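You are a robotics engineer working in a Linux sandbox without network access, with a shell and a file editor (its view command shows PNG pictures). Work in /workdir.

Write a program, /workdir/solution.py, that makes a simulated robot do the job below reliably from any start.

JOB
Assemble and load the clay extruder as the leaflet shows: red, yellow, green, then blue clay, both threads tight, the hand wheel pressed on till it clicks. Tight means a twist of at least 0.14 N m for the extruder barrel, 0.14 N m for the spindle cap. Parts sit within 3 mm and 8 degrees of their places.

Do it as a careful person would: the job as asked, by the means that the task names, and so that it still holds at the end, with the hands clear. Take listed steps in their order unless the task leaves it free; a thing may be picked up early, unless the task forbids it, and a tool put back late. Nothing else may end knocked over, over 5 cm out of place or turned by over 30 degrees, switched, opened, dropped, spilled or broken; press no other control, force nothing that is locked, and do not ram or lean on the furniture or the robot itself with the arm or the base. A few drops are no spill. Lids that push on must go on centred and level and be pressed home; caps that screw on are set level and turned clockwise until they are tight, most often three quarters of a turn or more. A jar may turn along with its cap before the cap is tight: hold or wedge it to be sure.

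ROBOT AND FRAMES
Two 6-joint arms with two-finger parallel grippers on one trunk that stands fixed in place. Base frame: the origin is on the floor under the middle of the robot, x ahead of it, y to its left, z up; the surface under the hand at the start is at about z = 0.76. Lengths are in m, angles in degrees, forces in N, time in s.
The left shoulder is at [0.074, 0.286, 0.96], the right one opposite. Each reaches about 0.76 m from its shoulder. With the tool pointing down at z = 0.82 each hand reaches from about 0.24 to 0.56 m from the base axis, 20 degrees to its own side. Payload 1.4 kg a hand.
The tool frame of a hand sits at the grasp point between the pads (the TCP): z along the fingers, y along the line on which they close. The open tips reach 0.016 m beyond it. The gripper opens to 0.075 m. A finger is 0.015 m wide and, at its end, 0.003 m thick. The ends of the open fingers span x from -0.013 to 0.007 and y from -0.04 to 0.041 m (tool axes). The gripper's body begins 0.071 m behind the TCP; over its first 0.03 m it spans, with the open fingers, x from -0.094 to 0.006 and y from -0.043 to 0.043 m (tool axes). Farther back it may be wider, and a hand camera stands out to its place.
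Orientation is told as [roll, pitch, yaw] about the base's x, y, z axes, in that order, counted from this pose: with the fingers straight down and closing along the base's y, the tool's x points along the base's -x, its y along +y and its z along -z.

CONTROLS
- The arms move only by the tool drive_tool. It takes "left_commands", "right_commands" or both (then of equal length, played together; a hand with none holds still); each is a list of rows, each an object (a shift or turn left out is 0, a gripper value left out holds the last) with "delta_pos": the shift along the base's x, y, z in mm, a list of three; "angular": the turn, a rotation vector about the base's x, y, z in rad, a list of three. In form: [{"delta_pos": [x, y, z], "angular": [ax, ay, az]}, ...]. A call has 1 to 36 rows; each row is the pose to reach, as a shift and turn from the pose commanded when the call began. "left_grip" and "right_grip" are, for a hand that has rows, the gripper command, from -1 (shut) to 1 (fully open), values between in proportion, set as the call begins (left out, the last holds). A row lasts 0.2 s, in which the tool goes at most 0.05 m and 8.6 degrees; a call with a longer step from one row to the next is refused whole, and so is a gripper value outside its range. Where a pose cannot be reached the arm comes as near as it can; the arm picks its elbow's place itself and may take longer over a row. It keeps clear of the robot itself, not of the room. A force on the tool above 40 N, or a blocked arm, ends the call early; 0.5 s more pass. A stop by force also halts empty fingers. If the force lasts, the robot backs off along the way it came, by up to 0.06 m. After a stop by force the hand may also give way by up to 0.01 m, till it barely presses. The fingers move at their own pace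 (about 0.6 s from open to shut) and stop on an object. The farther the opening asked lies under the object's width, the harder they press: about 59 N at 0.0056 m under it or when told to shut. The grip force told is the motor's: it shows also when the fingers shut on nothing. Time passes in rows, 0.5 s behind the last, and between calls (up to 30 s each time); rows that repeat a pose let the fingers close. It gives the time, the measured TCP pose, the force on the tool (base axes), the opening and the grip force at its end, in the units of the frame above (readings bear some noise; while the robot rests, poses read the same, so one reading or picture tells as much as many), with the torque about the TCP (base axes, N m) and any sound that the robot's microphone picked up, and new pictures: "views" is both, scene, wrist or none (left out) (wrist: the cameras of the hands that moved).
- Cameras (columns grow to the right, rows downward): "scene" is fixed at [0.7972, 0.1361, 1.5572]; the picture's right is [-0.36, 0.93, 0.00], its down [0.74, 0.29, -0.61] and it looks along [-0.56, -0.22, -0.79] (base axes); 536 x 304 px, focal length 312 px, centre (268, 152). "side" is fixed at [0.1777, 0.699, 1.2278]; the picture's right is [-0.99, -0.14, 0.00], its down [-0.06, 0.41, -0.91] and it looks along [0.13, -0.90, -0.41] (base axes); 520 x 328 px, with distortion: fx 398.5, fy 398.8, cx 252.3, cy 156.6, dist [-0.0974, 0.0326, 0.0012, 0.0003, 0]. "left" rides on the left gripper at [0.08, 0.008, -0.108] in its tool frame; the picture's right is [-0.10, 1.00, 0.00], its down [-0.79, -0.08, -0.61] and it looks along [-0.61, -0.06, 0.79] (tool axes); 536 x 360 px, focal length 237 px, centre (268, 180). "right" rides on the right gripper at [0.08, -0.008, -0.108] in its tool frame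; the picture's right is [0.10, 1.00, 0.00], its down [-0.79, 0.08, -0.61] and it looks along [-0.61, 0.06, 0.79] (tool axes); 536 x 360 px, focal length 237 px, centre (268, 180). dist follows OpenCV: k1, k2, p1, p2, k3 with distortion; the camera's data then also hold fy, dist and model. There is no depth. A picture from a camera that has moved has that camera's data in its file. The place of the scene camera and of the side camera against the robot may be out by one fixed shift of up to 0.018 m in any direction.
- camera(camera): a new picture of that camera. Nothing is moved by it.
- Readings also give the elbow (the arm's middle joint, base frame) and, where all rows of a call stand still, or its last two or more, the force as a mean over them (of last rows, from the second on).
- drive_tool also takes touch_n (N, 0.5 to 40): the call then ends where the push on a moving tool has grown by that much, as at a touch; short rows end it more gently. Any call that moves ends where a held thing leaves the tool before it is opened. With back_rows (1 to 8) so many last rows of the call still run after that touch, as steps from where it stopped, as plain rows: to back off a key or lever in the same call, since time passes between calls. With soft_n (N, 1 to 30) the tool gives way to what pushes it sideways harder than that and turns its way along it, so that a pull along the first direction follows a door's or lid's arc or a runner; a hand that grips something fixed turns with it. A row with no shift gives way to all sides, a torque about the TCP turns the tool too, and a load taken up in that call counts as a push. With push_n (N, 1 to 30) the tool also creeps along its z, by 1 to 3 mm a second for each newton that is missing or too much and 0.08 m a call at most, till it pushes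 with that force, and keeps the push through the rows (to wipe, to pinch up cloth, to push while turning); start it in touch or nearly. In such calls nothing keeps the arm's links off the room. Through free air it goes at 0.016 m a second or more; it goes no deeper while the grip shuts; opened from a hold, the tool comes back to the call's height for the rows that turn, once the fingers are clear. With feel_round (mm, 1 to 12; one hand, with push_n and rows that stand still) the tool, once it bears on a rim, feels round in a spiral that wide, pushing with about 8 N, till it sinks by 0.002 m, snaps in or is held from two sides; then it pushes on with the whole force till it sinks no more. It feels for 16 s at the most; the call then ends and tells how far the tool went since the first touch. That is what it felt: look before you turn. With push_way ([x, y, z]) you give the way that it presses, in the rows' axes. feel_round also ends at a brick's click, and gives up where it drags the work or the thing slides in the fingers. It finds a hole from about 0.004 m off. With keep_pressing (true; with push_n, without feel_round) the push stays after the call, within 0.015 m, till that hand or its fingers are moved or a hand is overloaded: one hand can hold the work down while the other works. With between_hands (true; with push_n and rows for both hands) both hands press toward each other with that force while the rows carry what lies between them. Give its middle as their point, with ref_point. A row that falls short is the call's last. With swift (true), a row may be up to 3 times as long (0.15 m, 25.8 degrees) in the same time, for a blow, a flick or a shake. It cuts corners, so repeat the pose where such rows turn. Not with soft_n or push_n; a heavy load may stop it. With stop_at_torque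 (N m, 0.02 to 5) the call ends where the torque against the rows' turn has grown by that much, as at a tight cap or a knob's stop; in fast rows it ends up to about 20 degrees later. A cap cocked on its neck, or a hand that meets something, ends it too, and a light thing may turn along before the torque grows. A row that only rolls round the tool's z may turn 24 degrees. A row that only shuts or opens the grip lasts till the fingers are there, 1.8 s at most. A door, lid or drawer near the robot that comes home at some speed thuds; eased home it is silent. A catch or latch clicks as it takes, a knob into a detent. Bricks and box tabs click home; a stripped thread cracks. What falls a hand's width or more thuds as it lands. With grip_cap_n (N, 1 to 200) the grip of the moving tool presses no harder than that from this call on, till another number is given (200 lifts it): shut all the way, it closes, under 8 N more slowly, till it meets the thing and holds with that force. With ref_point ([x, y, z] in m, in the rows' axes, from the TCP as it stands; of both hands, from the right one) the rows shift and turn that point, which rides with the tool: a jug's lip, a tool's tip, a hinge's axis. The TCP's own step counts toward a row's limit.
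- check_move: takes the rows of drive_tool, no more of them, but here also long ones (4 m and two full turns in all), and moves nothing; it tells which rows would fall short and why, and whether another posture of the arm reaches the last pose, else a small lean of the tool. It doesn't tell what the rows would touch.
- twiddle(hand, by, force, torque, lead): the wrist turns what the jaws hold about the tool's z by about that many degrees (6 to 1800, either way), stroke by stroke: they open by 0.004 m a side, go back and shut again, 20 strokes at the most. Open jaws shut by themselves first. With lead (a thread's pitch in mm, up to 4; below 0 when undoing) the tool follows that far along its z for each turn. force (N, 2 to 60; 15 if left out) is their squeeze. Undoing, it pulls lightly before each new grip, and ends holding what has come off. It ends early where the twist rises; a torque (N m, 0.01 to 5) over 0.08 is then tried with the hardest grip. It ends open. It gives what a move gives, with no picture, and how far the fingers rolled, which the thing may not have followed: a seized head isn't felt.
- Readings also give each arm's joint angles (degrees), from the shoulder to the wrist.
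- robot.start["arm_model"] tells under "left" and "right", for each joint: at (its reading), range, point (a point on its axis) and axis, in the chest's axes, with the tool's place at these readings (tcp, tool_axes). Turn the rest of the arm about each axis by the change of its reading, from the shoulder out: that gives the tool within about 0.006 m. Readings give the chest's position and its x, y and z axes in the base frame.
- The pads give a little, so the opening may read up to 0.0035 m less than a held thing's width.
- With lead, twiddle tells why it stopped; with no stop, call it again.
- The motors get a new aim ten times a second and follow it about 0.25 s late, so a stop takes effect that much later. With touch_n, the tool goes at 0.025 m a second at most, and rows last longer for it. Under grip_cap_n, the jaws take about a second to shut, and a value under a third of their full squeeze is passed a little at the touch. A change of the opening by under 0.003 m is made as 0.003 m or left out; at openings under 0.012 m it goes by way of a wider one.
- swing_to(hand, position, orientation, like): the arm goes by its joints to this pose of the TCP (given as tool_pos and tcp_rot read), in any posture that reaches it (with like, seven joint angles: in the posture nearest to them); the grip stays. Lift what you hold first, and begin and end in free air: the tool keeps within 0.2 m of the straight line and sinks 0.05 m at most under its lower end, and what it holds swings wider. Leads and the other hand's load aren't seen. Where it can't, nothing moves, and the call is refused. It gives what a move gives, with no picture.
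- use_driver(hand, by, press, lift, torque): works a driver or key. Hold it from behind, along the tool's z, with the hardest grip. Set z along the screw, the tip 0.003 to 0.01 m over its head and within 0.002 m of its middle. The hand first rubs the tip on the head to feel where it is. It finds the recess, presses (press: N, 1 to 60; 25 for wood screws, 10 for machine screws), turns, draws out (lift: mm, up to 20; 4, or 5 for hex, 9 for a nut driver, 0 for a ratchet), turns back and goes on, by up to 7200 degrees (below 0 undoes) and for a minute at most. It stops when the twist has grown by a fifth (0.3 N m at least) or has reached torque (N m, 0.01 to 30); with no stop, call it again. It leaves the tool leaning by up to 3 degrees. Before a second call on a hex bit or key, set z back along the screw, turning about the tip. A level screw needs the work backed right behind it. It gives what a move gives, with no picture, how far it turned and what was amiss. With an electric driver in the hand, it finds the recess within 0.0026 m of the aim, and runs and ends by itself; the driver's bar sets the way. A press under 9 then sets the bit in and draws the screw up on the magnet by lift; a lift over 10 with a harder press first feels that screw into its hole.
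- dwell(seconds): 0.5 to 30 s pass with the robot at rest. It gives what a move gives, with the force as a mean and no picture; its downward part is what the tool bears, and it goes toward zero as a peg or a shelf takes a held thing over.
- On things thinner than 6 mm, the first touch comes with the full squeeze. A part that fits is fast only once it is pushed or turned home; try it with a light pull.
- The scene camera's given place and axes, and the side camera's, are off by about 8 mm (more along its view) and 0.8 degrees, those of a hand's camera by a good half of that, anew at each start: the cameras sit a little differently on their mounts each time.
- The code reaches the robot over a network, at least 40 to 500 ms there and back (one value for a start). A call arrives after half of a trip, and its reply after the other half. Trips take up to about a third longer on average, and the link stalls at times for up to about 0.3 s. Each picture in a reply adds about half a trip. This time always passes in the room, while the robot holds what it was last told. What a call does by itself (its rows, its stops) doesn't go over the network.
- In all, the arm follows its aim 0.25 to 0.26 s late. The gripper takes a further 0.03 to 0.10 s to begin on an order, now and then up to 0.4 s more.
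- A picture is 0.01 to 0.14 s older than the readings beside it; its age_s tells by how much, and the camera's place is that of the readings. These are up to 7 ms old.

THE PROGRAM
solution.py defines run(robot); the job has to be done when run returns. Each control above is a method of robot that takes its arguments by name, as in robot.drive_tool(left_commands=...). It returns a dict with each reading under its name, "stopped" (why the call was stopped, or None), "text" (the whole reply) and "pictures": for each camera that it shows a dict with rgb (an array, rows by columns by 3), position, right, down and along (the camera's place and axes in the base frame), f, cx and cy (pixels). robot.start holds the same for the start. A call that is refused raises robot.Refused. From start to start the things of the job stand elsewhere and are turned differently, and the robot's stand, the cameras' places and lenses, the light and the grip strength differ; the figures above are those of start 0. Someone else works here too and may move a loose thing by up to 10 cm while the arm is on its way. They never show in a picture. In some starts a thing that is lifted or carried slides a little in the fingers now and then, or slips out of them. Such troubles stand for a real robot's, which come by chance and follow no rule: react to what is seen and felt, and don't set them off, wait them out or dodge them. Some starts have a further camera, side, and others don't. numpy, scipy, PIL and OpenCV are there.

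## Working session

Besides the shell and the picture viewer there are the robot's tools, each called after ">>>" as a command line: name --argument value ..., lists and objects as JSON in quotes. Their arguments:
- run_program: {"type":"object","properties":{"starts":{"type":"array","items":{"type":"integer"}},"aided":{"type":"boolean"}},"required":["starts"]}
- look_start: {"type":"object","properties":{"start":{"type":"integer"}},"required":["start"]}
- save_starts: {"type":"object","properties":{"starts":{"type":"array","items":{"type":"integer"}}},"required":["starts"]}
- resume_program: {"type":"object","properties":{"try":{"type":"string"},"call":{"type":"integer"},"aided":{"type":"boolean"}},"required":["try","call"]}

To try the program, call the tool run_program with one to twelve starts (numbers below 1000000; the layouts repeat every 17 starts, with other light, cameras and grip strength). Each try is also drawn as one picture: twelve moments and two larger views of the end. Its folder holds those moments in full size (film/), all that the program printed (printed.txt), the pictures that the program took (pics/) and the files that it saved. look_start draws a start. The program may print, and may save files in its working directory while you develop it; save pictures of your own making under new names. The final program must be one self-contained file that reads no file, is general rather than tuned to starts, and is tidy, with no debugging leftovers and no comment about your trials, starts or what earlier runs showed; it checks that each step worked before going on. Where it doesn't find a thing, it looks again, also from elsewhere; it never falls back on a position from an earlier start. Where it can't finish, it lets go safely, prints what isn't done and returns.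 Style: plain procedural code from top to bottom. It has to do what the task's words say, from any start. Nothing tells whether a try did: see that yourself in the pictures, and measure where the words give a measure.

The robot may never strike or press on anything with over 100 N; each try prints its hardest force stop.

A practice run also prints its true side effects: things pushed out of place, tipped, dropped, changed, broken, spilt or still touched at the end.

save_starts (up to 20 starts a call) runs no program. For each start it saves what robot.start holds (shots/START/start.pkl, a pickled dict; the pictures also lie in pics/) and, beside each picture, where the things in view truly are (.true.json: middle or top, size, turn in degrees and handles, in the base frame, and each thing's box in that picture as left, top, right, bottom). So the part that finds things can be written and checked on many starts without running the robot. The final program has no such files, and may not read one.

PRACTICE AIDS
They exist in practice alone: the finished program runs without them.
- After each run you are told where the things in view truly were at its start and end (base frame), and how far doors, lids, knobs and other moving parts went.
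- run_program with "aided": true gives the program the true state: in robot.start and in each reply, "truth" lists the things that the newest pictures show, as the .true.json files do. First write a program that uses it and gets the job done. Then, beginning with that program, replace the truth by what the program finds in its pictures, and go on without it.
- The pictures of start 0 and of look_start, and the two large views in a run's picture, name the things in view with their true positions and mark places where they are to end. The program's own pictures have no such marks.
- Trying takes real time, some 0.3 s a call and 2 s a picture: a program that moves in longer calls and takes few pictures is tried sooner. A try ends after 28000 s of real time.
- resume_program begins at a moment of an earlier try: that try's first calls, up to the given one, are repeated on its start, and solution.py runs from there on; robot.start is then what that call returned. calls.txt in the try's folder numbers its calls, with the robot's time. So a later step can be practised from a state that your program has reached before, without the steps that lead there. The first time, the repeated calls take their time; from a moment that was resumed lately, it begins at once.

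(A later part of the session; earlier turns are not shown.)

```bash
cd /workdir; cat src/d_see.py src/e_look.py
```

```text
# ---------------------------------------------------------------- pictures

TO_FEATURES = np.array([[0.3, 0.55, 0.15], [2.0, -2.0, 0], [0, -2.0, 2.0]], np.float32)
CHANNELS = {"mat": (0.15, 1, 1), "red": (0.3, 1, 1), "yellow": (0.3, 1, 1), "green": (0.3, 1, 1), "blue": (0.3, 1, 1),
            "die": (0.5, 1, 1)}
PIXEL_NOISE, PIXEL_BIAS = 1.0, np.array([0.2, 0.2, 0.6])
NEAR, FAR = (4, 3, 2, 2), (9, 7, 5, 4, 3, 2, 2)


def new_view(job, arm, picture):
    """A hand camera's picture as brightness and two colour differences, with the camera's likely pose."""
    note_joints(job, arm, ideal_joints(arm, camera_pose(picture) @ inverse(arm.mount)), 0.3 * DEG)
    rgb = np.asarray(picture["rgb"], np.float32)
    view = Bag(arm=arm, rgb=rgb, image=cv2.GaussianBlur(rgb, (0, 0), 0.6) @ TO_FEATURES.T, f=picture["f"],
               centre=np.array([picture["cx"], picture["cy"]]), camera=world_pose(arm.camera))
    mask = np.zeros(rgb.shape[:2], np.uint8)
    fingers = FINGER_PIECES + EY * arm.opening / 2
    palm = [(x, y, z) for x in (-0.094, 0.007) for y in (-0.05, 0.05) for z in (-0.062, -0.09)]
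    for corners in [*fingers, *(fingers * [1, -1, 1]), palm]:
        pixels = project(view, corners, arm.camera.pose)
        cv2.fillConvexPoly(mask, cv2.convexHull(np.round(pixels).astype(np.int32)), 1)
    view.free = cv2.dilate(mask, np.ones((7, 7), np.uint8)) == 0
    return view


def take_view(job, arm):
    return new_view(job, arm, job.robot.camera(camera=arm.name)["pictures"][arm.name])


def project(view, points, camera=None):
    local = apply(inverse(view.camera if camera is None else camera), points)
    return local[..., :2] / np.maximum(local[..., 2:], 1e-3) * view.f + view.centre


def ray(view, pixels):
    pixels = (np.asarray(pixels, float) - view.centre) / view.f
    return unit(np.concatenate([pixels, np.ones(pixels.shape[:-1] + (1,))], -1) @ view.camera[:3, :3].T)


def on_level(view, pixels, z):
    rays = ray(view, pixels)
    return view.camera[:3, 3] + rays * (z - view.camera[2, 3]) / np.minimum(rays[..., 2:], -1e-3)


def in_frame(view, pixels, border=4):
    return ((pixels > border) & (pixels < np.array(view.free.shape[::-1]) - border - 1)).all(-1)


def hidden(job, eye, points, skip=(), margin=1.5 * MM):
    """Which points the hands and the known things hide from the eye."""
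    covered = np.zeros(len(points), bool)
    for thing in present(job, skip) + [arm for arm in job.arms if not among(arm, skip)]:
        back = inverse(world_pose(thing))
        solids = hand_solids(thing.opening) if is_arm(thing) else thing.shape.solids
        covered |= behind(solids, apply(back, eye), apply(back, points), margin)
    return covered


def shape_edges(thing, matrix, eye):
    """The edges that the thing would show to the eye if it stood alone at this pose."""
    eye = apply(inverse(matrix), eye)
    if is_arm(thing):
        return placed(matrix, finger_edges(thing.opening))
    if thing.shape is MAT:
        return placed(matrix, square_edge(*MAT_HALF, 0, 70))
    edges = stand_edges(eye) if thing.shape is STAND else np.vstack([turned_edges(o, eye) for o in thing.shape.outlines])
    return placed(matrix, edges[~behind(thing.shape.solids, eye, edges[:, :3], -0.6 * MM)])


def edge_pixels(view, edges, camera):
    """Where edges lie in the picture, and their normals there."""
    pixels = project(view, edges[:, :3], camera)
    tangents = unit(project(view, edges[:, :3] + 1e-4 * edges[:, 3:], camera) - pixels)
    return pixels, tangents[:, ::-1] * [1, -1]


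def find_edges(view, pixels, normals, reach, channels):
    """For each pixel, how far along its normal the likeliest edge lies, and how strong that is."""
    if not len(pixels):
        return np.zeros(0), np.zeros(0)
    steps = np.arange(-reach - 1, reach + 1.1, 0.5)
    profile = 0
    for aside in (-1, 0, 1):
        grid = (pixels + aside * normals[:, ::-1] * [1, -1])[:, None] + steps[:, None] * normals[:, None]
        profile = profile + cv2.remap(view.image, grid.astype(np.float32), None, cv2.INTER_LINEAR,
                                      borderMode=cv2.BORDER_REPLICATE) / 3
    slope = norm((profile[:, 2:] - profile[:, :-2]) * channels)
    peaks = (slope[:, 1:-1] >= slope[:, :-2]) & (slope[:, 1:-1] > slope[:, 2:])
    merit = peaks * np.sqrt(slope[:, 1:-1]) * np.exp(-0.5 * (steps[2:-2] / (0.7 * reach)) ** 2)
    best, rows = merit.argmax(1) + 1, np.arange(len(pixels))
    a, b, c = slope[rows, best - 1], slope[rows, best], slope[rows, best + 1]
    offsets = steps[best + 1] + 0.5 * np.clip(0.5 * (a - c) / np.minimum(a - 2 * b + c, -1e-6), -1, 1)
    return offsets, b * (merit.max(1) > 0)


def seen_edges(job, view, thing, matrix, camera):
    edges = shape_edges(thing, matrix, camera[:3, 3])
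    edges = edges[in_frame(view, project(view, edges[:, :3], camera))]
    return edges[~hidden(job, camera[:3, 3], edges[:, :3], [thing])]


def match_edges(view, edges, camera, reach, channels):
    """Match edges to the picture. A shift d of point i moves it pull[i] @ d pixels toward its match;
    all matches may share a small bias in place and size."""
    pixels, normals = edge_pixels(view, edges, camera)
    depth = (edges[:, :3] - camera[:3, 3]) @ camera[:3, 2]
    offsets, strength = find_edges(view, pixels, normals, reach, channels)
    pull = np.c_[normals * view.f, -(normals * (pixels - view.centre)).sum(1)] / depth[:, None] @ camera[:3, :3].T
    weights = np.clip((strength - 1.5) / 6, 0, 1)
    hits = (weights * np.exp(-0.5 * (offsets / 0.8) ** 2)).sum()
    spread = pixels - pixels.sum(0) / max(len(pixels), 1)
    swell = (normals * spread).sum(1) / np.sqrt((spread ** 2).sum() / max(len(pixels), 1) + 1)
    return Bag(points=edges[:, :3], pull=pull, offsets=offsets, weights=weights, hits=hits, support=hits / (len(edges) + 3),
               bias=np.c_[normals, swell] * PIXEL_BIAS)


def new_fit(job, view, things):
    """The poses of the camera and the things, and the ways in which they may be off, each scaled to 1."""
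    bodies = [view.arm.camera] + list(things)
    poses = [world_pose(body) for body in bodies]
    rows = np.vstack([sensitivity(job, body, matrix[:3, 3]) for body, matrix in zip(bodies, poses)])
    root = np.linalg.cholesky(rows @ job.cov @ rows.T + np.eye(len(rows)) * 1e-10)
    return Bag(things=things, start=poses, root=root, gain=np.linalg.solve(root, rows @ job.cov).T)


def refine(job, view, fit, reaches, guess=None):
    """Move the camera and the things, as far as their doubt allows, till their edges meet the picture's."""
    guess = np.zeros(len(fit.root)) if guess is None else guess
    for reach in (*reaches, None):
        camera, *poses = [twisted(m, twist) for m, twist in zip(fit.start, (fit.root @ guess).reshape(-1, 6))]
        matches = [match_edges(view, seen_edges(job, view, thing, matrix, camera), camera, reach or 2,
                               CHANNELS.get(thing.name, (1, 1, 1))) for thing, matrix in zip(fit.things, poses)]
        if reach is None:
            hits, count = sum(m.hits for m in matches), sum(len(m.points) for m in matches)
            return Bag(gain=fit.gain, guess=guess, cov=np.linalg.inv(information)[:len(guess), :len(guess)], camera=camera, poses=poses,
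                       matches=matches, hits=hits, support=hits / (count + 3))
        rows = np.vstack([np.c_[m.pull, np.cross(m.points - matrix[:3, 3], m.pull)] @ fit.root[6 * i + 6:6 * i + 12]
                          - np.c_[m.pull, np.cross(m.points - camera[:3, 3], m.pull)] @ fit.root[:6]
                          for i, (m, matrix) in enumerate(zip(matches, poses))])
        offsets, weights = np.concatenate([m.offsets for m in matches]), np.concatenate([m.weights for m in matches])
        rows = np.hstack([rows, block_diag(*[m.bias for m in matches])])
        step = np.zeros(rows.shape[1])
        for scale in np.geomspace(max(reach / 2, 0.5), max(reach / 5, 0.5), 5):
            trust = weights / (1 + ((offsets - rows @ step) / scale) ** 2) ** 1.5 / PIXEL_NOISE ** 2
            information = rows.T @ (rows * trust[:, None]) + np.eye(len(step))
            step = np.linalg.solve(information, rows.T @ (trust * offsets) - np.r_[guess, np.zeros(3 * len(matches))])
        guess = guess + step[:len(guess)]


def accept(job, view, fit):
    correct(job, fit.gain @ fit.guess)
    job.cov = job.cov - fit.gain @ (np.eye(len(fit.cov)) - fit.cov) @ fit.gain.T
    view.camera = world_pose(view.arm.camera)


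def edge_maps(view, channels, free=True):
    """How much each pixel looks like an edge, for eight directions of the edge's normal."""
    image = cv2.GaussianBlur(view.image * np.float32(channels), (0, 0), 0.6)
    across, down = (cv2.Sobel(image, cv2.CV_32F, *order, scale=1 / 8) for order in ((1, 0), (0, 1)))
    aa, ad, dd = (across * across).sum(-1), (across * down).sum(-1), (down * down).sum(-1)
    maps = []
    for angle in np.arange(8) * np.pi / 8:
        c, s = float(np.cos(angle)), float(np.sin(angle))
        along = np.sqrt(np.maximum(c * c * aa + 2 * c * s * ad + s * s * dd, 0))
        strength = np.maximum(along - np.sqrt(np.maximum(aa + dd - along * along, 0)) - 1, 0)
        maps.append(strength / (strength + 4) * (view.free | (not free)))
    return np.array(maps)


def edge_merit(maps, blur, pixels, normals):
    maps = np.pad([cv2.GaussianBlur(layer, (0, 0), blur) for layer in maps], ((0, 0), (1, 1), (1, 1)))
    bins = np.round(bearing(normals) * 8 / np.pi).astype(int) % 8
    index = np.clip(np.round(pixels).astype(int) + 1, 0, np.array(maps.shape[:0:-1]) - 1)
    return maps[bins, index[..., 1], index[..., 0]].sum(-1)


def search(job, view, fit, blurs):
    """Fit from far off: sift many guesses by their edges, then refine the best few."""
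    camera, size = fit.start[0], len(fit.root)
    maps = [edge_maps(view, CHANNELS.get(thing.name, (1, 1, 1)), not is_arm(thing)) for thing in fit.things]
    edges = [shape_edges(thing, matrix, camera[:3, 3]) for thing, matrix in zip(fit.things, fit.start[1:])]
    edges = [rows[in_frame(view, project(view, rows[:, :3], camera), -40)] for rows in edges]
    edges = [rows[::1 + len(rows) // 90] for rows in edges]
    guesses = job.random.normal(size=(3000, size)) * 1.2
    for stage, blur in enumerate(blurs):
        twists, merit = (guesses @ fit.root.T).reshape(len(guesses), -1, 6), 0
        axes = turn(twists[:, 0, 3:]) @ camera[:3, :3]
        for i, (layers, rows, matrix) in enumerate(zip(maps, edges, fit.start[1:]), 1):
            points = (rows[:, :3] - matrix[:3, 3]) @ turn(-twists[:, i, 3:])
            local = (points + (matrix[:3, 3] + twists[:, i, :3] - camera[:3, 3] - twists[:, 0, :3])[:, None]) @ axes
            pixels = local[..., :2] / np.maximum(local[..., 2:], 1e-3) * view.f + view.centre
            merit = merit + edge_merit(layers, blur, pixels, edge_pixels(view, rows, camera)[1])
        best = guesses[np.argsort(-merit)[:50]]
        guesses = np.repeat(best, 30, 0) + job.random.normal(size=(1500, size)) * 0.35 * 0.67 ** stage
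    fits = [refine(job, view, fit, FAR[2:] if blurs[0] > 4 else NEAR, guess) for guess in (*best[:16:4], None)]
    return max(fits, key=lambda one: one.support + 0.002 * (one.hits - 0.5 * one.guess @ one.guess))
# ---------------------------------------------------------------- looking

WIDE = (7, 7, 4, 4, 2.5)
SEEN = 0.4


def scenery(job):
    """The things that stay put and so show where a camera is."""
    return [job.board, job.stand] + [part for part in (job.barrel, job.cap) if part.state == "fitted"]


def look(job, arm, parts=(), view=None):
    """Fit the scenery and these parts to a new picture. The view tells which things showed where they should."""
    view = take_view(job, arm) if view is None else view
    things = scenery(job) + [part for part in parts if not among(part, scenery(job))]
    view.support = {}
    for _ in range(2):
        start = new_fit(job, view, things)
        fit = refine(job, view, start, FAR)
        if min(m.support for m in fit.matches if len(m.points) > 15 or m is fit.matches[-1]) < 0.65:
            fit = search(job, view, start, WIDE)
        view.support.update({thing.name: m.support for thing, m in zip(things, fit.matches)})
        kept = [thing for thing, m in zip(things, fit.matches) if m.support > SEEN or len(m.points) < 8]
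        if len(kept) in (0, len(things)):
            break
        things = kept
    view.good = fit.support > SEEN
    if view.good:
        accept(job, view, fit)
    return view


def shows(view, thing):
    return view.good and view.support[thing.name] > SEEN


def viewpoints(job, arm, point, near, far, count=1500):
    """Clear postures in which the arm's camera has the point in its picture."""
    spread = job.random.uniform
    rotations = tool_rotation(bearing(point - arm.base) + spread(-85, 85, count) * DEG, spread(-10, 85, count) * DEG)
    sights = unit(np.c_[spread(-0.4, 0.4, count), spread(-0.55, 0.05, count), np.ones(count)])
    in_tool = apply(arm.camera.pose, sights * spread(near, far, (count, 1)))
    q, room = joints_for(arm, pose(point - (rotations @ in_tool[..., None])[..., 0], rotations))
    q = q[room > 5 * DEG]
    return q[clearance(job, arm, q, floor=0.025) > 0.025] if len(q) else q


def share_in_sight(job, arm, q, points, skip):
    """How many of the points the arm's camera would see from this posture."""
    now, arm.q = arm.q, q
    camera = world_pose(arm.camera)
    covered = hidden(job, camera[:3, 3], points, skip, 3 * MM)
    arm.q = now
    local = apply(inverse(camera), points)
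    return np.mean(~covered & (abs(local[:, :2]) < local[:, 2:] * [1.0, 0.68]).all(1))


def go_and_face(job, arm, points, near, far, merit, skip=()):
    """Bring the camera to where it sees the points and merit(eyes) is high, unless it is well placed already."""
    options = viewpoints(job, arm, points[0], near, far)
    stay = clearance(job, arm, arm.q)[0] > 0.015
    options = np.vstack([arm.q, options])
    merits = merit((tool_pose(arm, options) @ arm.camera.pose)[:, :3, 3]) - 0.04 * norm(options - arm.q)
    merits[0] += 0.15 if stay else -9
    best = np.argsort(-merits)[:40]
    chosen = max(best, key=lambda i: merits[i] + 2 * share_in_sight(job, arm, options[i], points, skip))
    if chosen:
        travel(job, arm, options[chosen])


def ring_of_points(centre, radius):
    return centre + radius * np.array([heading(angle) for angle in np.arange(6) * np.pi / 3])


def watch_from_side(job, holder, point):
    """Bring the other hand's camera to look at the point across the holder's line of sight."""
    sight = unit(point - place_of(holder.camera))

    def merit(eyes):
        return norm(np.cross(unit(eyes - point), sight)) - 3 * norm(eyes - point) - abs(unit(eyes - point)[:, 2] - 0.35)

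    points = np.vstack([point, ring_of_points(point + EZ * 0.01, 0.01), ring_of_points(place_of(job.stand) + EZ * 0.046, 0.035)])
    go_and_face(job, other_arm(job, holder), points, 0.13, 0.27, merit, job.parts + [job.stand])
```

```bash
cd /workdir; cat src/f_hold.py
```

```text
# ---------------------------------------------------------------- choosing a grip

COLOURS = ("red", "yellow", "green", "blue")
PLUG_PAD, DEEP_PAD = np.array([0.75, 0, 10]) * MM, np.array([-1, 0, 4]) * MM
TIP_CORNERS = np.array([(x, y, 15.3) for x in (-4.5, 6) for y in (-1, 1)]) * MM


def new_parts(job):
    """The parts in the leaflet's order: their width in the fingers, their squeeze (N), the length to leave bare below the
    fingertips, the least height of the pads on them, how deep they enter unforced, and the tilt at which they rest."""
    kinds = ([("die", DIE, 22, 25, 4.2, 5.5, 5, 0), ("barrel", BARREL, 28, 40, 58, 58, 8, 95)]
             + [(colour, PELLET, 19, 6, 7.5, 9, 8, 0) for colour in COLOURS]
             + [("piston", PISTON, 20, 20, 5.5, 7, 8, 0), ("cap", CAP, 40, 45, -6, 9, 6, 107), ("wheel", WHEEL, 44, 55, 8, 18, 4, 0)])
    job.parts = []
    for name, shape, width, squeeze, bare, waist, entry, tilt in kinds:
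        part = new_thing(job, name, shape, pose())
        part.width, part.bare, part.waist, part.entry = np.array([width, bare, waist, entry]) * MM
        part.squeeze, part.rest_tilt = squeeze, tilt * DEG
        part.plug, part.screws = among(shape, (DIE, PELLET, PISTON)), name in ("barrel", "cap")
        part.pad = DEEP_PAD if part.screws else PLUG_PAD
        job.parts.append(part)
        setattr(job, name, part)


def grip_in_part(part, rolls, leans):
    """Tool poses in the part's frame whose fingertips leave its lower end bare."""
    rotations = tool_rotation(rolls, leans)
    height = np.maximum(part.bare + ((TIP_CORNERS - part.pad) @ -rotations[..., 2, :, None]).max(-2), part.waist)
    return pose((height - part.shape.half) * EZ - rotations @ part.pad, rotations)


def seat_of(job, part):
    """The pose of the mouth, boss or tip that the part's lower end goes onto, as far as it is known by now."""
    boss = world_pose(job.stand) @ pose(EZ * BOSS_TOP)
    barrel = world_pose(job.barrel) if job.barrel.state == "fitted" else boss @ pose(EZ * (BARREL.half - BARREL_DEPTH))
    mouth = barrel @ pose(EZ * BARREL.half)
    cap = world_pose(job.cap) if job.cap.state == "fitted" else mouth @ pose(EZ * (CAP.half - CAP_DEPTH))
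    return {"die": boss, "barrel": boss, "wheel": cap @ pose(EZ * CAP.half)}.get(part.name, mouth)


BARREL_DEPTH, CAP_DEPTH = 0.014, 0.012


def postures_over(job, arm, part, grip, bottom, headings):
    """Joints that hold the part upright over this point at each heading, and how good each posture is."""
    turns = turn(np.multiply.outer(headings - bearing(grip[:3, 2] - grip[:3, 0]), EZ))
    q, room = joints_for(arm, pose(bottom + EZ * part.shape.half, turns) @ grip)
    return q, np.where(room > 3 * DEG, np.minimum(room / (20 * DEG), 1) - 0.25 * abs(q[:, 4]) - 0.1 * abs(q[:, 5]), -9)


def seat_merit(job, arm, part, grip):
    """The best heading at which this grip can bring the part to its seat, and how good that is (below 0: it cannot)."""
    seat = seat_of(job, part)[:3, 3]
    headings = bearing(seat - arm.base) + np.arange(-50, 51, 10) * DEG
    q, merit = postures_over(job, arm, part, grip, seat + EZ * 0.025, headings)
    if part.screws:
        merit = np.minimum(merit, postures_over(job, arm, part, grip, seat, headings - 45 * DEG)[1] + 0.3)
    q = postures_over(job, arm, part, grip, seat - EZ * 0.01, headings)[0]
    fitted = [job.stand] + [other for other in job.parts if other.state == "fitted"]
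    gap = clearance(job, arm, q, hand_balls(part.width + 0.02), fitted, [other_arm(job, arm), part])
    merit = np.where(gap > 0.008, merit - 20 * np.maximum(0.02 - gap, 0), -9)
    return headings[merit.argmax()], merit.max()


def seat_merits(job, part):
    """For each arm and each lean of the tool against the part's axis, how well it serves at the seat."""
    return {(arm.name, lean): seat_merit(job, arm, part, grip_in_part(part, 0.0, lean * DEG))[1] - abs(lean - 25) / 100
            for arm in job.arms for lean in range(0, 100, 5)}


def wide_enough(part):
    return min(part.width + 0.022, OPEN)


def tool_merits(job, arm, part, tools):
    """How good each tool pose is for taking the part from the bench or leaving it there (-9: not at all)."""
    merits = np.full(len(tools), -9.0)
    likely = np.flatnonzero((abs(tools[:, 2, 1]) < 0.2) & (tools[:, 2, 2] < -0.5) & (tools[:, 2, 0] < 0.6))
    likely = likely[slack(ideal_joints(arm, tools[likely])) > -4 * DEG] if len(likely) else likely
    if len(likely):
        q, room = joints_for(arm, tools[likely])
        room = np.minimum(room, joints_for(arm, shifted(tools[likely], EZ * 0.05))[1])
        gap = clearance(job, arm, q, hand_balls(wide_enough(part)), [job.board], [part, other_arm(job, arm)])
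        tips = (TIP_CORNERS + np.sign(TIP_CORNERS) * EY * wide_enough(part) / 2) @ tools[likely, :3, :3].transpose(0, 2, 1)
        over_floor = height_over_floor(job, tips + tools[likely, None, :3, 3]).min(1)
        merit = (np.minimum(room / (20 * DEG), 1) + 50 * np.minimum(gap, 0.02) - 3 * abs(tools[likely, 2, 1])
                 - 0.2 * abs(q[:, 4]) - 0.1 * abs(q[:, 5]))
        merits[likely] = np.where((room > 3 * DEG) & (gap > 0.004) & (over_floor > 1.5 * MM), merit, -9)
    return merits


def possible_grips(job, part):
    """For each arm and lean, the best grip that it can take on the part where it lies."""
    grips = []
    rolls, leans = np.meshgrid(np.arange(0, 360, 5), np.arange(-175, 180, 5))
    in_part = grip_in_part(part, rolls.ravel() * DEG, leans.ravel() * DEG)
    for flip in (np.eye(4), pose(rotation=np.diag([1.0, -1, -1])))[:1 + part.plug]:
        for arm in job.arms:
            merits = tool_merits(job, arm, part, world_pose(part) @ flip @ in_part).reshape(rolls.shape)
            grips += [Bag(arm=arm, flip=flip, lean=lean, merit=row.max(), in_part=options[row.argmax()])
                      for lean, row, options in zip(leans[:, 0], merits, in_part.reshape(*rolls.shape, 4, 4)) if row.max() > -3]
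    return grips


def rest_pose(shape, floor, yaw, tilt):
    """Poses of a shape that rests on these points of the floor, its axis tilted toward the heading yaw."""
    height = (np.vstack(shape.outlines)[:, :2] @ [np.sin(tilt), -np.cos(tilt)]).max()
    return pose(floor + height * EZ, turn(np.multiply.outer(yaw, EZ)) @ turn(tilt * EY))


def resting_places(job, part):
    """Free places on the board for the part, and how well it could go on from each to its seat."""
    spots = apply(job.board.pose, [(x, y, 0) for x in (-0.1, -0.06, -0.02, 0.02, 0.06) for y in np.arange(-0.24, 0.25, 0.04)])
    poses = rest_pose(part.shape, spots[:, None], np.arange(0, 360, 15) * DEG, part.rest_tilt)
    centres = poses[..., None, :3, 3] + part.shape.balls[:, 2:3] * poses[..., None, :3, 2]
    room = np.min([distance_to_thing(thing, centres) - part.shape.balls[:, 3] for thing in present(job, [part])], 0).min(-1)
    merits = np.full(room.shape, -9.0)
    free = room > 0.015
    for (hand, lean), at_seat in part.seat_merits.items():
        if at_seat > -3 and lean % 10 == 0:
            tools = poses[free] @ grip_in_part(part, 0.0, lean * DEG)
            merits[free] = np.maximum(merits[free], at_seat + tool_merits(job, job.arms[HANDS.index(hand)], part, tools))
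    if part.rest_tilt == 0:
        merits[:] = merits.max(1, keepdims=True)
    merits = np.maximum(merits, -2)
    merits = (merits + np.roll(merits, 1, 1) + np.roll(merits, -1, 1)) / 3 + 20 * np.minimum(room, 0.05)
    return poses[free], merits[free]


def squared_up(grip):
    """The same grip on a round part, told with the fingers closing along the part's y and pointing to its +x."""
    angle = bearing(grip[:3, 1]) - np.pi / 2
    return pose(rotation=turn(-EZ * (angle + np.pi * (grip[:3, 2] @ heading(angle) < 0)))) @ grip


def best_rest(job, arm, part, grip, places):
    """The best of the resting places that this grip reaches, as (tool pose, merit)."""
    tools = places[0] @ squared_up(grip)
    merits = tool_merits(job, arm, part, tools) + 1.5 * places[1] - 2 * norm(tools[:, :3, 3] - place_of(part))
    return tools[merits.argmax()], merits.max()


def choose_grip(job, part):
    """A grip that takes the part straight to its seat if there is one, else one that can lay it down better."""
    part.seat_merits = seat_merits(job, part)
    grips = possible_grips(job, part)
    if not grips:
        raise Trouble("neither hand can get at the %s" % part.name)
    merits = [grip.merit + part.seat_merits.get((grip.arm.name, grip.lean), -9) for grip in grips]
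    if max(merits) < 0.3:
        places = resting_places(job, part)
        merits = [max(direct + 3.5, grip.merit + best_rest(job, grip.arm, part, grip.in_part, places)[1] - 3)
                  for grip, direct in zip(grips, merits)]
    return grips[int(np.argmax(merits))]


# ---------------------------------------------------------------- taking hold

def tool_for(part, grip):
    return world_pose(part) @ grip.flip @ grip.in_part


def nudge_onto(job, arm, miss, tolerance):
    """Pulse the fine joints until miss() gives a (point, shift, way) whose shift is small enough."""
    for _ in range(7):
        point, shift, way = miss()
        if norm(shift[:2]) < tolerance:
            return True
        nudge(job, arm, point, level(shift), way)
    return False


def pick(job, part, grip):
    """Come down round the part, close on it and lift it."""
    arm = grip.arm

    def miss():
        pad = apply(tool_pose(arm), part.pad)
        return pad, apply(tool_for(part, grip), part.pad) - pad, EZ

    travel(job, arm, joints_for(arm, shifted(tool_for(part, grip), EZ * 0.055))[0], opening=wide_enough(part), grip_cap_n=200)
    if not shows(look(job, arm, [part]), part):
        raise Trouble("the %s is not where it was" % part.name)
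    for attempt in range(6):
        slide(job, arm, shifted(tool_for(part, grip), EZ * 0.0), 0.012)
        if attempt == 0:
            look(job, arm, [part])
        if norm(miss()[1][:2]) < 7 * MM:
            nudge_onto(job, arm, miss, 1.5 * MM)
        shift = miss()[1]
        if norm(shift[:2]) < 2.5 * MM and abs(shift[2]) < (0.35 * part.bare if part.plug else 4 * MM):
            break
        slide(job, arm, shifted(tool_for(part, grip), EZ * 0.025), 0.015)
    reading = set_grip(job, arm, 0, part.squeeze, 6)
    take_in_hand(job, arm, part, grip.flip)
    slide(job, arm, shifted(tool_pose(arm), EZ * 0.06), 0.02)
    if not -4.5 * MM < arm.opening - part.width < 3 * MM:
        raise Trouble("the fingers closed to %.0f mm, not on the %s" % (arm.opening / MM, part.name))


def take_in_hand(job, arm, part, flip):
    """The closing fingers centre the part between them and turn it parallel to them."""
    tool = tool_pose(arm)
    held = inverse(tool) @ world_pose(part) @ flip
    held = pose(held[:3, 3] * [1, 0, 1], turn(least_turn(held[:3, 2], held[:3, 2] * [1, 0, 1])) @ held[:3, :3])
    put(job, part, "held", arm, tool @ held, np.array([1.5, 0.3, 1.5]) * MM, np.array([0.7, 3, 0.7]) * DEG, tool[:3, :3])
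    arm.held = part


def set_down(job, arm, part):
    """Lay the held part on a free place of the board from which it can be taken better."""
    tool, merit = best_rest(job, arm, part, inverse(part.pose), resting_places(job, part))
    if merit < -5:
        raise Trouble("there is no place to lay the %s down" % part.name)
    travel(job, arm, joints_for(arm, shifted(tool, EZ * 0.05))[0])
    slide(job, arm, shifted(tool, EZ * 0.008), 0.015)
    slide(job, arm, shifted(tool, EZ * -0.002), 0.005, free=False)
    let_go(job, arm)
    slide(job, arm, shifted(tool_pose(arm), EZ * 0.06), 0.02)


def let_go(job, arm):
    part, arm.held = arm.held, None
    put(job, part, "loose", None, world_pose(part), 4 * MM, 5 * DEG)
    set_grip(job, arm, wide_enough(part), rows=3)


# ---------------------------------------------------------------- bringing a part to its seat

SHOULDER = np.eye(6)[1]


def lower_end(part):
    return apply(world_pose(part), -EZ * part.shape.half)


def landing(job, arm, part, height):
    """The joints and the part's pose if the shoulder alone lowered the part's end to this height."""
    q = arm.q
    for _ in range(3):
        end = apply(tool_pose(arm, q) @ part.pose, -EZ * part.shape.half)
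        q = q + SHOULDER * (height - end[2]) / jacobian(arm, end, q)[2, 1]
    return q, tool_pose(arm, q) @ part.pose


def lower_to(job, arm, part, height, speed=0.006, **options):
    return follow(job, arm, joint_line(arm.q, landing(job, arm, part, height)[0]), speed, **options)


def measure_load(job, arm, part):
    """See with both hands' cameras how the part sits in the fingers, where it may have slid."""
    tool = tool_pose(arm)
    doubt(job, part, np.array([1.5, 0.4, 1.5]) * MM, np.array([0.3, 3, 0.3]) * DEG, tool[:3, :3], apply(tool, part.pad))
    views = [look(job, one, [part]) for one in (other_arm(job, arm), arm)]
    if not any(shows(view, part) for view in views):
        raise Trouble("the %s does not show in the fingers" % part.name)


def align(job, arm, part, tolerance):
    """Bring the held part just over its seat, such that a dip of the shoulder sets it in."""
    def miss():
        seat = seat_of(job, part)[:3, 3]
        end, way = apply(landing(job, arm, part, seat[2])[1], -EZ * part.shape.half), jacobian(arm, lower_end(part))[:3, 1]
        return lower_end(part), seat - end, way

    def approach():
        seat = seat_of(job, part)[:3, 3]
        q = postures_over(job, arm, part, inverse(part.pose), seat, np.array([facing_at_seat]))[0][0]
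        return q - SHOULDER * 0.035 / norm(level(seat - arm.base))

    facing_at_seat, merit = seat_merit(job, arm, part, inverse(part.pose))
    if merit < -3:
        raise Trouble("the %s cannot reach its seat as it is held" % part.name)
    travel(job, arm, approach())
    watch_from_side(job, arm, seat_of(job, part)[:3, 3])
    for _ in range(10):
        measure_load(job, arm, part)
        seat = seat_of(job, part)[:3, 3]
        gap, off = lower_end(part)[2] - seat[2], norm(miss()[1])
        tilt = angle_between(landing(job, arm, part, seat[2])[1][:3, 2], EZ)
        note("align", part.name, gap / MM, miss()[1] / MM, tilt / DEG)
        if off > 7 * MM or tilt > 3 * DEG:
            follow(job, arm, joint_line(arm.q, approach() + np.array([0, -3, 2, -3, 0, 0]) * DEG), 0.02)
            follow(job, arm, joint_line(arm.q, approach()), 0.012)
        elif gap < 0.014 and off < tolerance:
            return
        elif gap >= 0.014:
            lower_to(job, arm, part, seat[2] + 0.009, 0.012)
        if norm(miss()[1]) < 7 * MM:
            nudge_onto(job, arm, miss, 0.6 * tolerance)
    raise Trouble("the %s would not line up with its seat" % part.name)


def note(*words):
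    print(*[np.round(w, 2) if not isinstance(w, str) else w for w in words])
```

```bash
cd /workdir; cat src/g_fit.py exp/common.py exp/e17.py build.py
```

```text
# ---------------------------------------------------------------- pushing and turning home

def depth_in_seat(job, part):
    return seat_of(job, part)[2, 3] - lower_end(part)[2]


def entry_depth(arm, part):
    """How deep the held part goes in unforced before its thread, its seat or the fingertips stop it."""
    bare = apply(tool_pose(arm), TIP_CORNERS)[:, 2].min() - lower_end(part)[2]
    return min(part.entry, bare - 0.3 * MM) if part.plug else part.entry


def stir(job, arm, part, force, radius):
    """Bear down lightly and circle, so that the part finds its way in."""
    angles = np.arange(16) * np.pi / 4
    shifts = radius * np.minimum(0.25 + angles / (2 * np.pi), 1) * np.array([np.cos(angles), np.sin(angles)])
    motion = jacobian(arm, lower_end(part)) * np.array([1, 1, 1, 0.03, 0.03, 0.03])[:, None]
    steps = (np.linalg.pinv(np.vstack([motion, np.diag([0.1, 0.3, 0.15, 0.02, 0.02, 0.05])]))[:, :2] @ shifts).T
    leads = np.tanh(np.diff(steps, axis=0, prepend=0) / (0.08 * DEG)) * arm.drag * (1 - SHOULDER)
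    rest = arm.q + arm.sag + SHOULDER * arm.drag + bearing_down(arm, arm.q, part.pad, force)
    drive(job, arm, [rest, *(rest + steps + leads), rest, rest])


def relax(job, arm):
    drive(job, arm, [arm.q + arm.sag])


def set_in(job, arm, part):
    """Line the held part up and lower it into its seat; where it catches on the rim, stir, then lift it and begin again."""
    for _ in range(4):
        align(job, arm, part, 0.7 * MM)
        depth = entry_depth(arm, part)
        lower_to(job, arm, part, seat_of(job, part)[2, 3] - depth - 0.5 * MM, free=False)
        for force, radius in ((1, 1.5), (2, 2.5), (3.5, 3)):
            note("set", part.name, depth_in_seat(job, part) / MM, depth / MM)
            if depth_in_seat(job, part) < depth - 1.5 * MM:
                stir(job, arm, part, force, radius * MM)
        relax(job, arm)
        measure_load(job, arm, part)
        note("set in", part.name, depth_in_seat(job, part) / MM, (seat_of(job, part)[:3, 3] - lower_end(part)) / MM)
        if depth_in_seat(job, part) > 0.55 * depth and norm((seat_of(job, part)[:3, 3] - lower_end(part))[:2]) < 2.5 * MM:
            return
        lower_to(job, arm, part, seat_of(job, part)[2, 3] + 0.012, free=False)
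    raise Trouble("the %s would not go into its seat" % part.name)


def leave_in_place(job, arm, part, depth, opening):
    """Open the fingers; from now on the part belongs to the stand."""
    matrix = seat_of(job, part) @ pose(EZ * (part.shape.half - depth))
    arm.held = None
    put(job, part, "fitted", job.stand, matrix, np.array([0.2, 0.2, 1]) * MM, 0.2 * DEG)
    set_grip(job, arm, opening, rows=2)


def lift(job, arm, height):
    """Raise the hand by the shoulder alone."""
    follow(job, arm, joint_line(arm.q, arm.q + SHOULDER * height / jacobian(arm, place_of(arm))[2, 1]), 0.015, free=False)


def turning_range(job, arm, part, grip):
    """Joint angles for the longest clockwise stroke that the arm can make with this grip on the seated part."""
    headings = bearing(place_of(part) - arm.base) + np.arange(75, -76, -3) * DEG
    q, merit = postures_over(job, arm, part, grip, lower_end(part), headings)
    gaps = clearance(job, arm, q, hand_balls(OPEN), present(job), [part, other_arm(job, arm)])
    fine = (slack(q) > 8 * DEG) & (merit > -3) & (gaps > 0.012) & (abs(q[:, 4]) < 70 * DEG)
    run = max(np.split(np.arange(len(q)), np.flatnonzero(~fine)), key=len)
    return q[run[fine[run]]]


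def stroke(job, arm, part, path, speed, force):
    """Turn the gripped part along the path, bearing down on it. Tells how far it went and the twist at its end."""
    rows = paced(arm, np.vstack([arm.q, path[1:]]), speed)
    push = np.array([bearing_down(arm, q, part.pad, force) for q in rows])
    aims = rows[1:] + arm.sag + last_directions(rows) * arm.drag + push[1:]
    before = tool_pose(arm)
    reading = drive(job, arm, [rows[0] + arm.sag + push[0], *aims, aims[-1]])
    note("stroke", -twist_between(before, tool_pose(arm))[5] / DEG, reading[arm.name + "_ft_torque"], reading[arm.name + "_force"], reading[arm.name + "_grasp_force"], arm.opening / MM)
    return -twist_between(before, tool_pose(arm))[5], reading[arm.name + "_ft_torque"][2]
import pickle, time, json, glob, os, traceback
np.set_printoptions(precision=4,suppress=True,linewidth=170)
class Rec:
    def __init__(s,robot,n0=0):
        s.robot=robot;s.start=robot.start;s.log=[];s.truth={};s.n0=n0;s.t=0
    def __getattr__(s,name):
        def call(**k):
            r=getattr(s.robot,name)(**k)
            e={kk:v for kk,v in r.items() if kk not in('text','pictures')}
            s.log.append(dict(call=name,args=k,r=e,n=s.n0+len(s.log)+1));s.t=r.get('time_s',s.t)
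            if r.get('stopped'): print('  STOP',name,r['stopped'])
            ex=[l for l in r['text'].split('\n') if l and not l.startswith(('left','right','chest','time_s'))]
            if ex and name!='camera': print('  TEXT',ex)
            if r.get('truth'): s.truth=r['truth']
            return r
        return call
    def count(s): return s.n0+len(s.log)
def checkpoint(job,tag=''):
    n=job.robot.count();print('== checkpoint',n,tag,'t=%.0f'%job.robot.t)
    pickle.dump({k:v for k,v in vars(job).items() if k!='robot'},open('ck_%d.pkl'%n,'wb'))
def relink(job):
    for t in job.things:
        t.shape=dict(die=DIE,barrel=BARREL,piston=PISTON,cap=CAP,wheel=WHEEL,stand=STAND,mat=MAT,**{c:PELLET for c in COLOURS}).get(t.name)
def resume(robot,run,n):
    job=Bag(**pickle.load(open(glob.glob('/workdir/runs/%s_*/ck_%d.pkl'%(run,n))[0],'rb')));job.robot=Rec(robot,n);relink(job);refresh(job);return job
def finish(job):
    pickle.dump(job.robot.log,open('log.pkl','wb'))
def true_things(S):
    out={}
    for f in sorted(glob.glob('/workdir/shots/%d/pics/*.true.json'%(S%17))):
        for t in json.load(open(f))['things']: out[(t['name'],tuple(t['centre']))]=t
    return list(out.values())
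def truth_of(job,word): return [(t['centre'],t.get('tilt'),t.get('yaw')) for t in job.robot.truth if word in t['name']]
def ax(yaw,tilt): return heading(yaw*DEG)*np.sin(tilt*DEG)+EZ*np.cos(tilt*DEG)
_look=look
def look(job,arm,parts=(),view=None):
    c=None;t=time.process_time()
    view=take_view(job,arm) if view is None else view
    n=job.robot.count();c0=view.camera;before=[world_pose(p) for p in parts]
    pickle.dump(({k:v for k,v in vars(job).items() if k!='robot'},view.rgb.astype(np.uint8),view.f,arm.name,[p.name for p in parts]),open('look_%d.pkl'%n,'wb'))
    v=_look(job,arm,parts,view)
    print('  look',n,arm.name,{k:round(float(x),2) for k,x in v.support.items()},(twist_between(c0,v.camera)/[MM,MM,MM,DEG,DEG,DEG]).round(1),[((place_of(p)-b[:3,3])/MM).round(1) for p,b in zip(parts,before)],'%.1fs'%(time.process_time()-t))
    im=cv2.resize(v.rgb.astype(np.uint8),None,fx=2,fy=2,interpolation=cv2.INTER_CUBIC)
    for th in scenery(job)+list(parts):
        for u in project(v,seen_edges(job,v,th,world_pose(th),v.camera)[:,:3]): cv2.circle(im,(int(u[0]*2+1),int(u[1]*2+1)),1,(255,0,255),-1)
    cv2.imwrite('look_%d.jpg'%n,im[::-1,::-1,::-1]);return v
def exp_job(robot,S,poses):
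    T=true_things(S);st=[t for t in T if t['name']=='extruder stand'][0]
    job=Bag(robot=Rec(robot),random=np.random.default_rng(0),cov=np.zeros((0,0)),things=[])
    job.arms=[new_arm(job,robot.start,h) for h in HANDS]
    job.board=new_thing(job,'mat',MAT,pose([st['centre'][0]-.05,st['centre'][1],BOARD_TOP]))
    job.stand=new_thing(job,'stand',STAND,pose([*st['centre'][:2],BOARD_TOP]));job.stand.state='loose'
    new_parts(job)
    for name,m in poses.items():
        put(job,getattr(job,name),'loose',None,m,np.array([4,4,.3])*MM,np.array([1,1,8])*DEG)
    for arm in job.arms:
        v=new_view(job,arm,robot.start['pictures'][arm.name]);accept(job,v,search(job,v,new_fit(job,v,[arm]),(5,3,2)))
    return job
def calibrate(job,arm,N=4):
    Q=viewpoints(job,arm,place_of(job.stand)+[0,0,.02],.2,.33);Q=Q[(tool_pose(arm,Q)@arm.camera.pose)[:,2,3]>.93];Q=Q[tool_pose(arm,Q)[:,2,3]>.9]
    done=[]
    for i in range(N):
        q=Q[np.argmax(np.min([norm((Q-d)*[2,1,1,1,1,.5]) for d in done],0))] if done else Q[np.argmin(abs(Q[:,4:]).sum(1))]
        done.append(q);travel(job,arm,q);print('err',((arm.q-q)/DEG).round(1));look(job,arm)
    travel(job,arm,rest_joints(arm))
POSES10=dict(die=pose([.332,-.037,.7745]),red=pose([.436,-.088,.778]),yellow=pose([.342,.085,.778]),green=pose([.303,.038,.778]),blue=pose([.335,.146,.778]),
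  piston=pose([.362,.293,.776]),wheel=pose([.351,-.278,.782]),barrel=along_axis([.416,.244,.788],ax(88,95)),cap=along_axis([.512,-.156,.783],ax(75,107)))
def show(job,arm,tag):
    r=job.reading;print(tag,'q',(arm.q/DEG).round(1),'F',r.get(arm.name+'_mean force',r[arm.name+'_force']),'T',r[arm.name+'_ft_torque'],'w',arm.opening,'tcp',place_of(arm),'hd',round(bearing(tool_pose(arm)[:3,2]-tool_pose(arm)[:3,0])/DEG,1))

def refresh(job):
    j=Bag(cov=np.zeros((0,0)),things=[]);new_parts(j)
    for a,b in zip(job.parts,j.parts):
        for k,v in vars(b).items():
            if k not in('pose','parent','slots','state') and (not hasattr(a,k) or k in('width','squeeze','bare','waist','pad','entry')): setattr(a,k,v)
def run(robot):
    job=resume(robot,'026',563);L,R=job.arms;part=job.cap;arm=L;o=R;grip=grip_in_part(part,0.,50*DEG)
    def tell(tag):
        job.robot.camera(camera='scene');print(tag,truth_of(job,'cap'),truth_of(job,'barrel'),truth_of(job,'stand'),round(depth_in_seat(job,part)/MM,1),'t',job.robot.t)
    try:
        take_reading(job,job.robot.dwell(seconds=.5));tell('start')
        path=turning_range(job,arm,part,grip);i=norm(path-arm.q).argmin()
        follow(job,arm,path[:i+1][::-1],.045)
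        for F in (35,35,35,35,35,35,50,50,200):
            set_grip(job,arm,0,F,4) if F!=35 or i==50 else 0
            i=norm(path-arm.q).argmin()
            stroke(job,arm,part,path[i:i+6],.014,8);tell('F %d'%F)
        relax(job,arm);set_grip(job,arm,OPEN,rows=1)
        lift(job,arm,.05);doubt(job,job.stand,np.array([2,2,0])*MM,np.array([0,0,3])*DEG);doubt(job,part,np.array([0,0,2])*MM);look(job,arm,[part]);tell('done');checkpoint(job,'cap on')
        part=job.wheel;put(job,part,'loose',None,pose([.351,-.278,.782]),np.array([4,4,.3])*MM,np.ones(3)*DEG)
        g=choose_grip(job,part);print(g.arm.name,g.lean,g.merit,{k:round(v,2) for k,v in part.seat_merits.items() if v>-3});arm=g.arm
        pick(job,part,g);print('width',g.arm.opening);checkpoint(job,'picked')
        align(job,arm,part,.6*MM);print(truth_of(job,'wheel'),truth_of(job,'cap'),place_of(part));checkpoint(job,'aligned')
    except Exception: traceback.print_exc(file=__import__('sys').stdout)
    finish(job)
import sys,glob
files=sorted(glob.glob('/workdir/src/[a-x]_*.py'))+sys.argv[1:]
open('/workdir/solution.py','w').write('\n\n'.join(open(f).read().rstrip('\n')+'\n' for f in files))
```

```bash
cd /workdir; cat dev.py; cat exp/e15.py exp/e16.py; ls runs | tail -8; ls shots/10 shots/10/pics; cat shots/10/pics/*scene*.true.json | head -c 3000
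```

```text
import glob
for f in sorted(glob.glob('/workdir/src/[a-x]_*.py')): exec(compile(open(f).read(),f,'exec'))
import pickle,time,sys
np.set_printoptions(precision=4,suppress=True,linewidth=170)
def draw(im,uv,col,sc=1):
    for u in uv:
        if abs(u).max()<5000: cv2.circle(im,(int((u[0]+.5)*sc),int((u[1]+.5)*sc)),1,col,-1)
def up(view,sc=1): return cv2.resize(view.rgb.astype(np.uint8),None,fx=sc,fy=sc,interpolation=cv2.INTER_CUBIC)
def sheet(ims,cols,name='v/a.png'):
    H=max(i.shape[0] for i in ims);W=max(i.shape[1] for i in ims)
    ims=[np.pad(i,((0,H-i.shape[0]),(0,W-i.shape[1]),(0,0))) for i in ims]
    while len(ims)%cols: ims.append(ims[0]*0)
    cv2.imwrite(name,np.vstack([np.hstack(ims[i:i+cols]) for i in range(0,len(ims),cols)])[:,:,::-1])
def crop(im,u,r):
    p=np.pad(im,((r,r),(r,r),(0,0)));x=int(np.clip(u[0],0,im.shape[1]));y=int(np.clip(u[1],0,im.shape[0]));return p[y:y+2*r,x:x+2*r].copy()
def blank_job(st):
    job=Bag(random=np.random.default_rng(0),cov=np.zeros((0,0)),things=[]);job.arms=[new_arm(job,st,h) for h in HANDS];return job
def start(S): return pickle.load(open('/workdir/shots/%d/start.pkl'%S,'rb'))
def relink(job):
    for t in job.things:
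        t.shape=dict(die=DIE,barrel=BARREL,piston=PISTON,cap=CAP,wheel=WHEEL,stand=STAND,mat=MAT,**{c:PELLET for c in COLOURS}).get(t.name)
def rundir(run): return glob.glob('/workdir/runs/%s_start%s'%(tuple(run.split(':')) if ':' in run else (run,'*')))[0]
def view_of(job,arm,rgb,f):
    c=frames(arm,arm.q,False)[6]@arm.mount
    return new_view(job,arm,dict(rgb=rgb,f=f,cx=268,cy=180,position=c[:3,3],right=c[:3,0],down=c[:3,1],along=c[:3,2]))
def load_look(run,n):
    d,rgb,f,hand,names=pickle.load(open(rundir(run)+'/look_%d.pkl'%n,'rb'));job=Bag(**d);relink(job);arm=job.arms[HANDS.index(hand)]
    return job,arm,view_of(job,arm,rgb,f),[getattr(job,x) for x in names]
def load_ck(run,n):
    job=Bag(**pickle.load(open(rundir(run)+'/ck_%d.pkl'%n,'rb')));relink(job);return job
def load_log(run): return pickle.load(open(rundir(run)+'/log.pkl','rb'))
def run(robot):
    job=resume(robot,'020',497);L,R=job.arms;part=job.cap;arm=R;o=L
    def tell(tag):
        job.robot.camera(camera='scene');print(tag,truth_of(job,'cap'),truth_of(job,'barrel'),truth_of(job,'stand'),round(depth_in_seat(job,part)/MM,1),'t',job.robot.t)
    try:
        take_reading(job,job.robot.dwell(seconds=.5))
        lower_to(job,arm,part,seat_of(job,part)[2,3]-6.5*MM,free=False);tell('low')
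        for force, radius in ((1, 1.5), (2, 2.5), (3.5, 3)):
            if depth_in_seat(job, part) < 4.5 * MM: stir(job, arm, part, force, radius * MM);tell('stirred')
        relax(job,arm);measure_load(job,arm,part);tell('in');checkpoint(job,'in')
        leave_in_place(job,arm,part,6*MM,OPEN);lift(job,arm,.04);tell('back')
        opts=[(a,lean,len(turning_range(job,a,part,grip_in_part(part,0.,lean*DEG)))) for a in job.arms for lean in range(20,91,10)];print([(a.name,l,n) for a,l,n in opts])
        arm,lean,_=max(opts,key=lambda x:x[2]-abs(x[1]-45)/10);grip=grip_in_part(part,0.,lean*DEG);o=other_arm(job,arm);print(arm.name,lean)
        travel(job,o,rest_joints(o))
        path=turning_range(job,arm,part,grip);T=tool_pose(arm,path[len(path)//2])
        travel(job,arm,joints_for(arm,shifted(T,-T[:3,2]*.075))[0],opening=OPEN);look(job,arm,[part])
        path=turning_range(job,arm,part,grip);slide(job,arm,tool_pose(arm,path[len(path)//2]),.015);tell('round');checkpoint(job,'round')
        total=0
        for k in range(12):
            path=turning_range(job,arm,part,grip);i=norm(path-arm.q).argmin()
            follow(job,arm,path[:i+1][::-1],.04);print('err',((place_of(arm)-tool_pose(arm,path[0])[:3,3])/MM).round(1))
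            set_grip(job,arm,0,20,5)
            a,met=stroke(job,arm,part,path);total+=a
            set_grip(job,arm,OPEN,rows=2);tell('total %.0f'%(total/DEG));checkpoint(job,'stroke')
            part.pose=shifted(part.pose,-EZ*a/(2*np.pi)*2*MM)
            if met and a<25*DEG: break
    except Exception: traceback.print_exc(file=__import__('sys').stdout)
    finish(job)
def run(robot):
    job=resume(robot,'025',518);L,R=job.arms;part=job.cap;arm=L;o=R;grip=grip_in_part(part,0.,50*DEG)
    def tell(tag):
        job.robot.camera(camera='scene');print(tag,truth_of(job,'cap'),truth_of(job,'barrel'),truth_of(job,'stand'),round(depth_in_seat(job,part)/MM,1),'t',job.robot.t)
    try:
        take_reading(job,job.robot.dwell(seconds=.5));tell('start')
        total=0;stops=0
        for k in range(10):
            path=turning_range(job,arm,part,grip);i=norm(path-arm.q).argmin()
            follow(job,arm,path[:i+1][::-1],.045);print('err',((place_of(arm)-tool_pose(arm,path[0])[:3,3])/MM).round(1))
            set_grip(job,arm,0,35,4)
            while stops<3:
                i=norm(path-arm.q).argmin()
                if i>len(path)-4: break
                slow=total>930*DEG
                a,met=stroke(job,arm,part,path[i:i+(18 if slow else 99)],.014 if slow else .043,8 if slow else 3);total+=a
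                stops=0 if not met else stops+1 if a<15*DEG else 1
                if slow: tell('total %.0f'%(total/DEG))
                part.pose=shifted(part.pose,-EZ*a/(2*np.pi)*2*MM)
            relax(job,arm);set_grip(job,arm,OPEN,rows=1);tell('total %.0f'%(total/DEG));checkpoint(job,'stroke')
            if stops==3 or total>1150*DEG: break
        lift(job,arm,.04);doubt(job,job.stand,np.array([2,2,0])*MM,np.array([0,0,3])*DEG);doubt(job,part,np.array([0,0,2])*MM);look(job,arm,[part]);tell('done');checkpoint(job,'cap on')
    except Exception: traceback.print_exc(file=__import__('sys').stdout)
    finish(job)
020_start10
021_start10
022_start10
023_start10
024_start10
025_start10
026_start10
027_start10
shots/10:
pics
start.pkl

shots/10/pics:
000_left.json
000_left.png
000_left.true.json
000_right.json
000_right.png
000_right.true.json
000_scene.json
000_scene.png
000_scene.true.json
000_side.json
000_side.png
000_side.true.json
{"time_s": 0.0, "things": [{"name": "brass die", "centre": [0.332, -0.037, 0.774], "size": [0.022, 0.022, 0.011], "yaw": 174.0, "tilt": 0, "foot_top_z": [0.769, 0.78], "box": [252, 152, 261, 161]}, {"name": "clay pellet", "centre": [0.436, -0.088, 0.778], "size": [0.019, 0.019, 0.018], "yaw": 75.0, "tilt": 0, "foot_top_z": [0.769, 0.787], "box": [226, 188, 235, 197]}, {"name": "clay pellet", "centre": [0.342, 0.085, 0.778], "size": [0.019, 0.019, 0.018], "yaw": 78.0, "tilt": 0, "foot_top_z": [0.769, 0.787], "box": [299, 161, 307, 170]}, {"name": "clay pellet", "centre": [0.303, 0.038, 0.778], "size": [0.019, 0.019, 0.018], "yaw": 2.0, "tilt": 0, "foot_top_z": [0.769, 0.787], "box": [283, 144, 290, 153]}, {"name": "clay pellet", "centre": [0.335, 0.146, 0.778], "size": [0.019, 0.019, 0.018], "yaw": -7.0, "tilt": 0, "foot_top_z": [0.769,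 0.787], "box": [323, 161, 331, 170]}, {"name": "piston", "centre": [0.362, 0.293, 0.776], "size": [0.02, 0.02, 0.014], "yaw": 60.0, "tilt": 0, "foot_top_z": [0.769, 0.783], "box": [379, 179, 389, 188]}, {"name": "extruder barrel", "centre": [0.416, 0.244, 0.788], "size": [0.044, 0.044, 0.108], "yaw": 92.0, "tilt": 95, "foot_top_z": [0.761, 0.815], "box": [341, 190, 388, 209]}, {"name": "spindle cap", "centre": [0.512, -0.156, 0.783], "size": [0.04, 0.04, 0.072], "yaw": 75.0, "tilt": 107, "foot_top_z": [0.753, 0.812], "box": [181, 206, 211, 226]}, {"name": "hand wheel", "centre": [0.351, -0.278, 0.782], "size": [0.044, 0.044, 0.026], "yaw": -65.0, "tilt": 0, "foot_top_z": [0.769, 0.795], "box": [154, 141, 171, 159]}, {"name": "extruder board", "centre": [0.42, 0.01, 0.764], "size": [0.6, 0.3, 0.009], "yaw": -90.0, "tilt": 0, "foot_top_z": [0.76, 0.769], "box": [141, 124, 391, 270]}, {"name": "extruder stand", "centre": [0.47, 0.01, 0.799], "size": [0.12, 0.1, 0.06], "yaw": -90.0, "tilt": 0, "foot_top_z": [0.769, 0.829], "box": [240, 188, 294, 235]}, {"name": "extruder leaflet", "centre": [0.7, -0.003, 0.893], "size": [0.42, 0.193, 0.265], "yaw": -86.0, "tilt": 0, "foot_top_z": [0.76, 1.025], "box": [139, 261, 349, 304]}]}
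```

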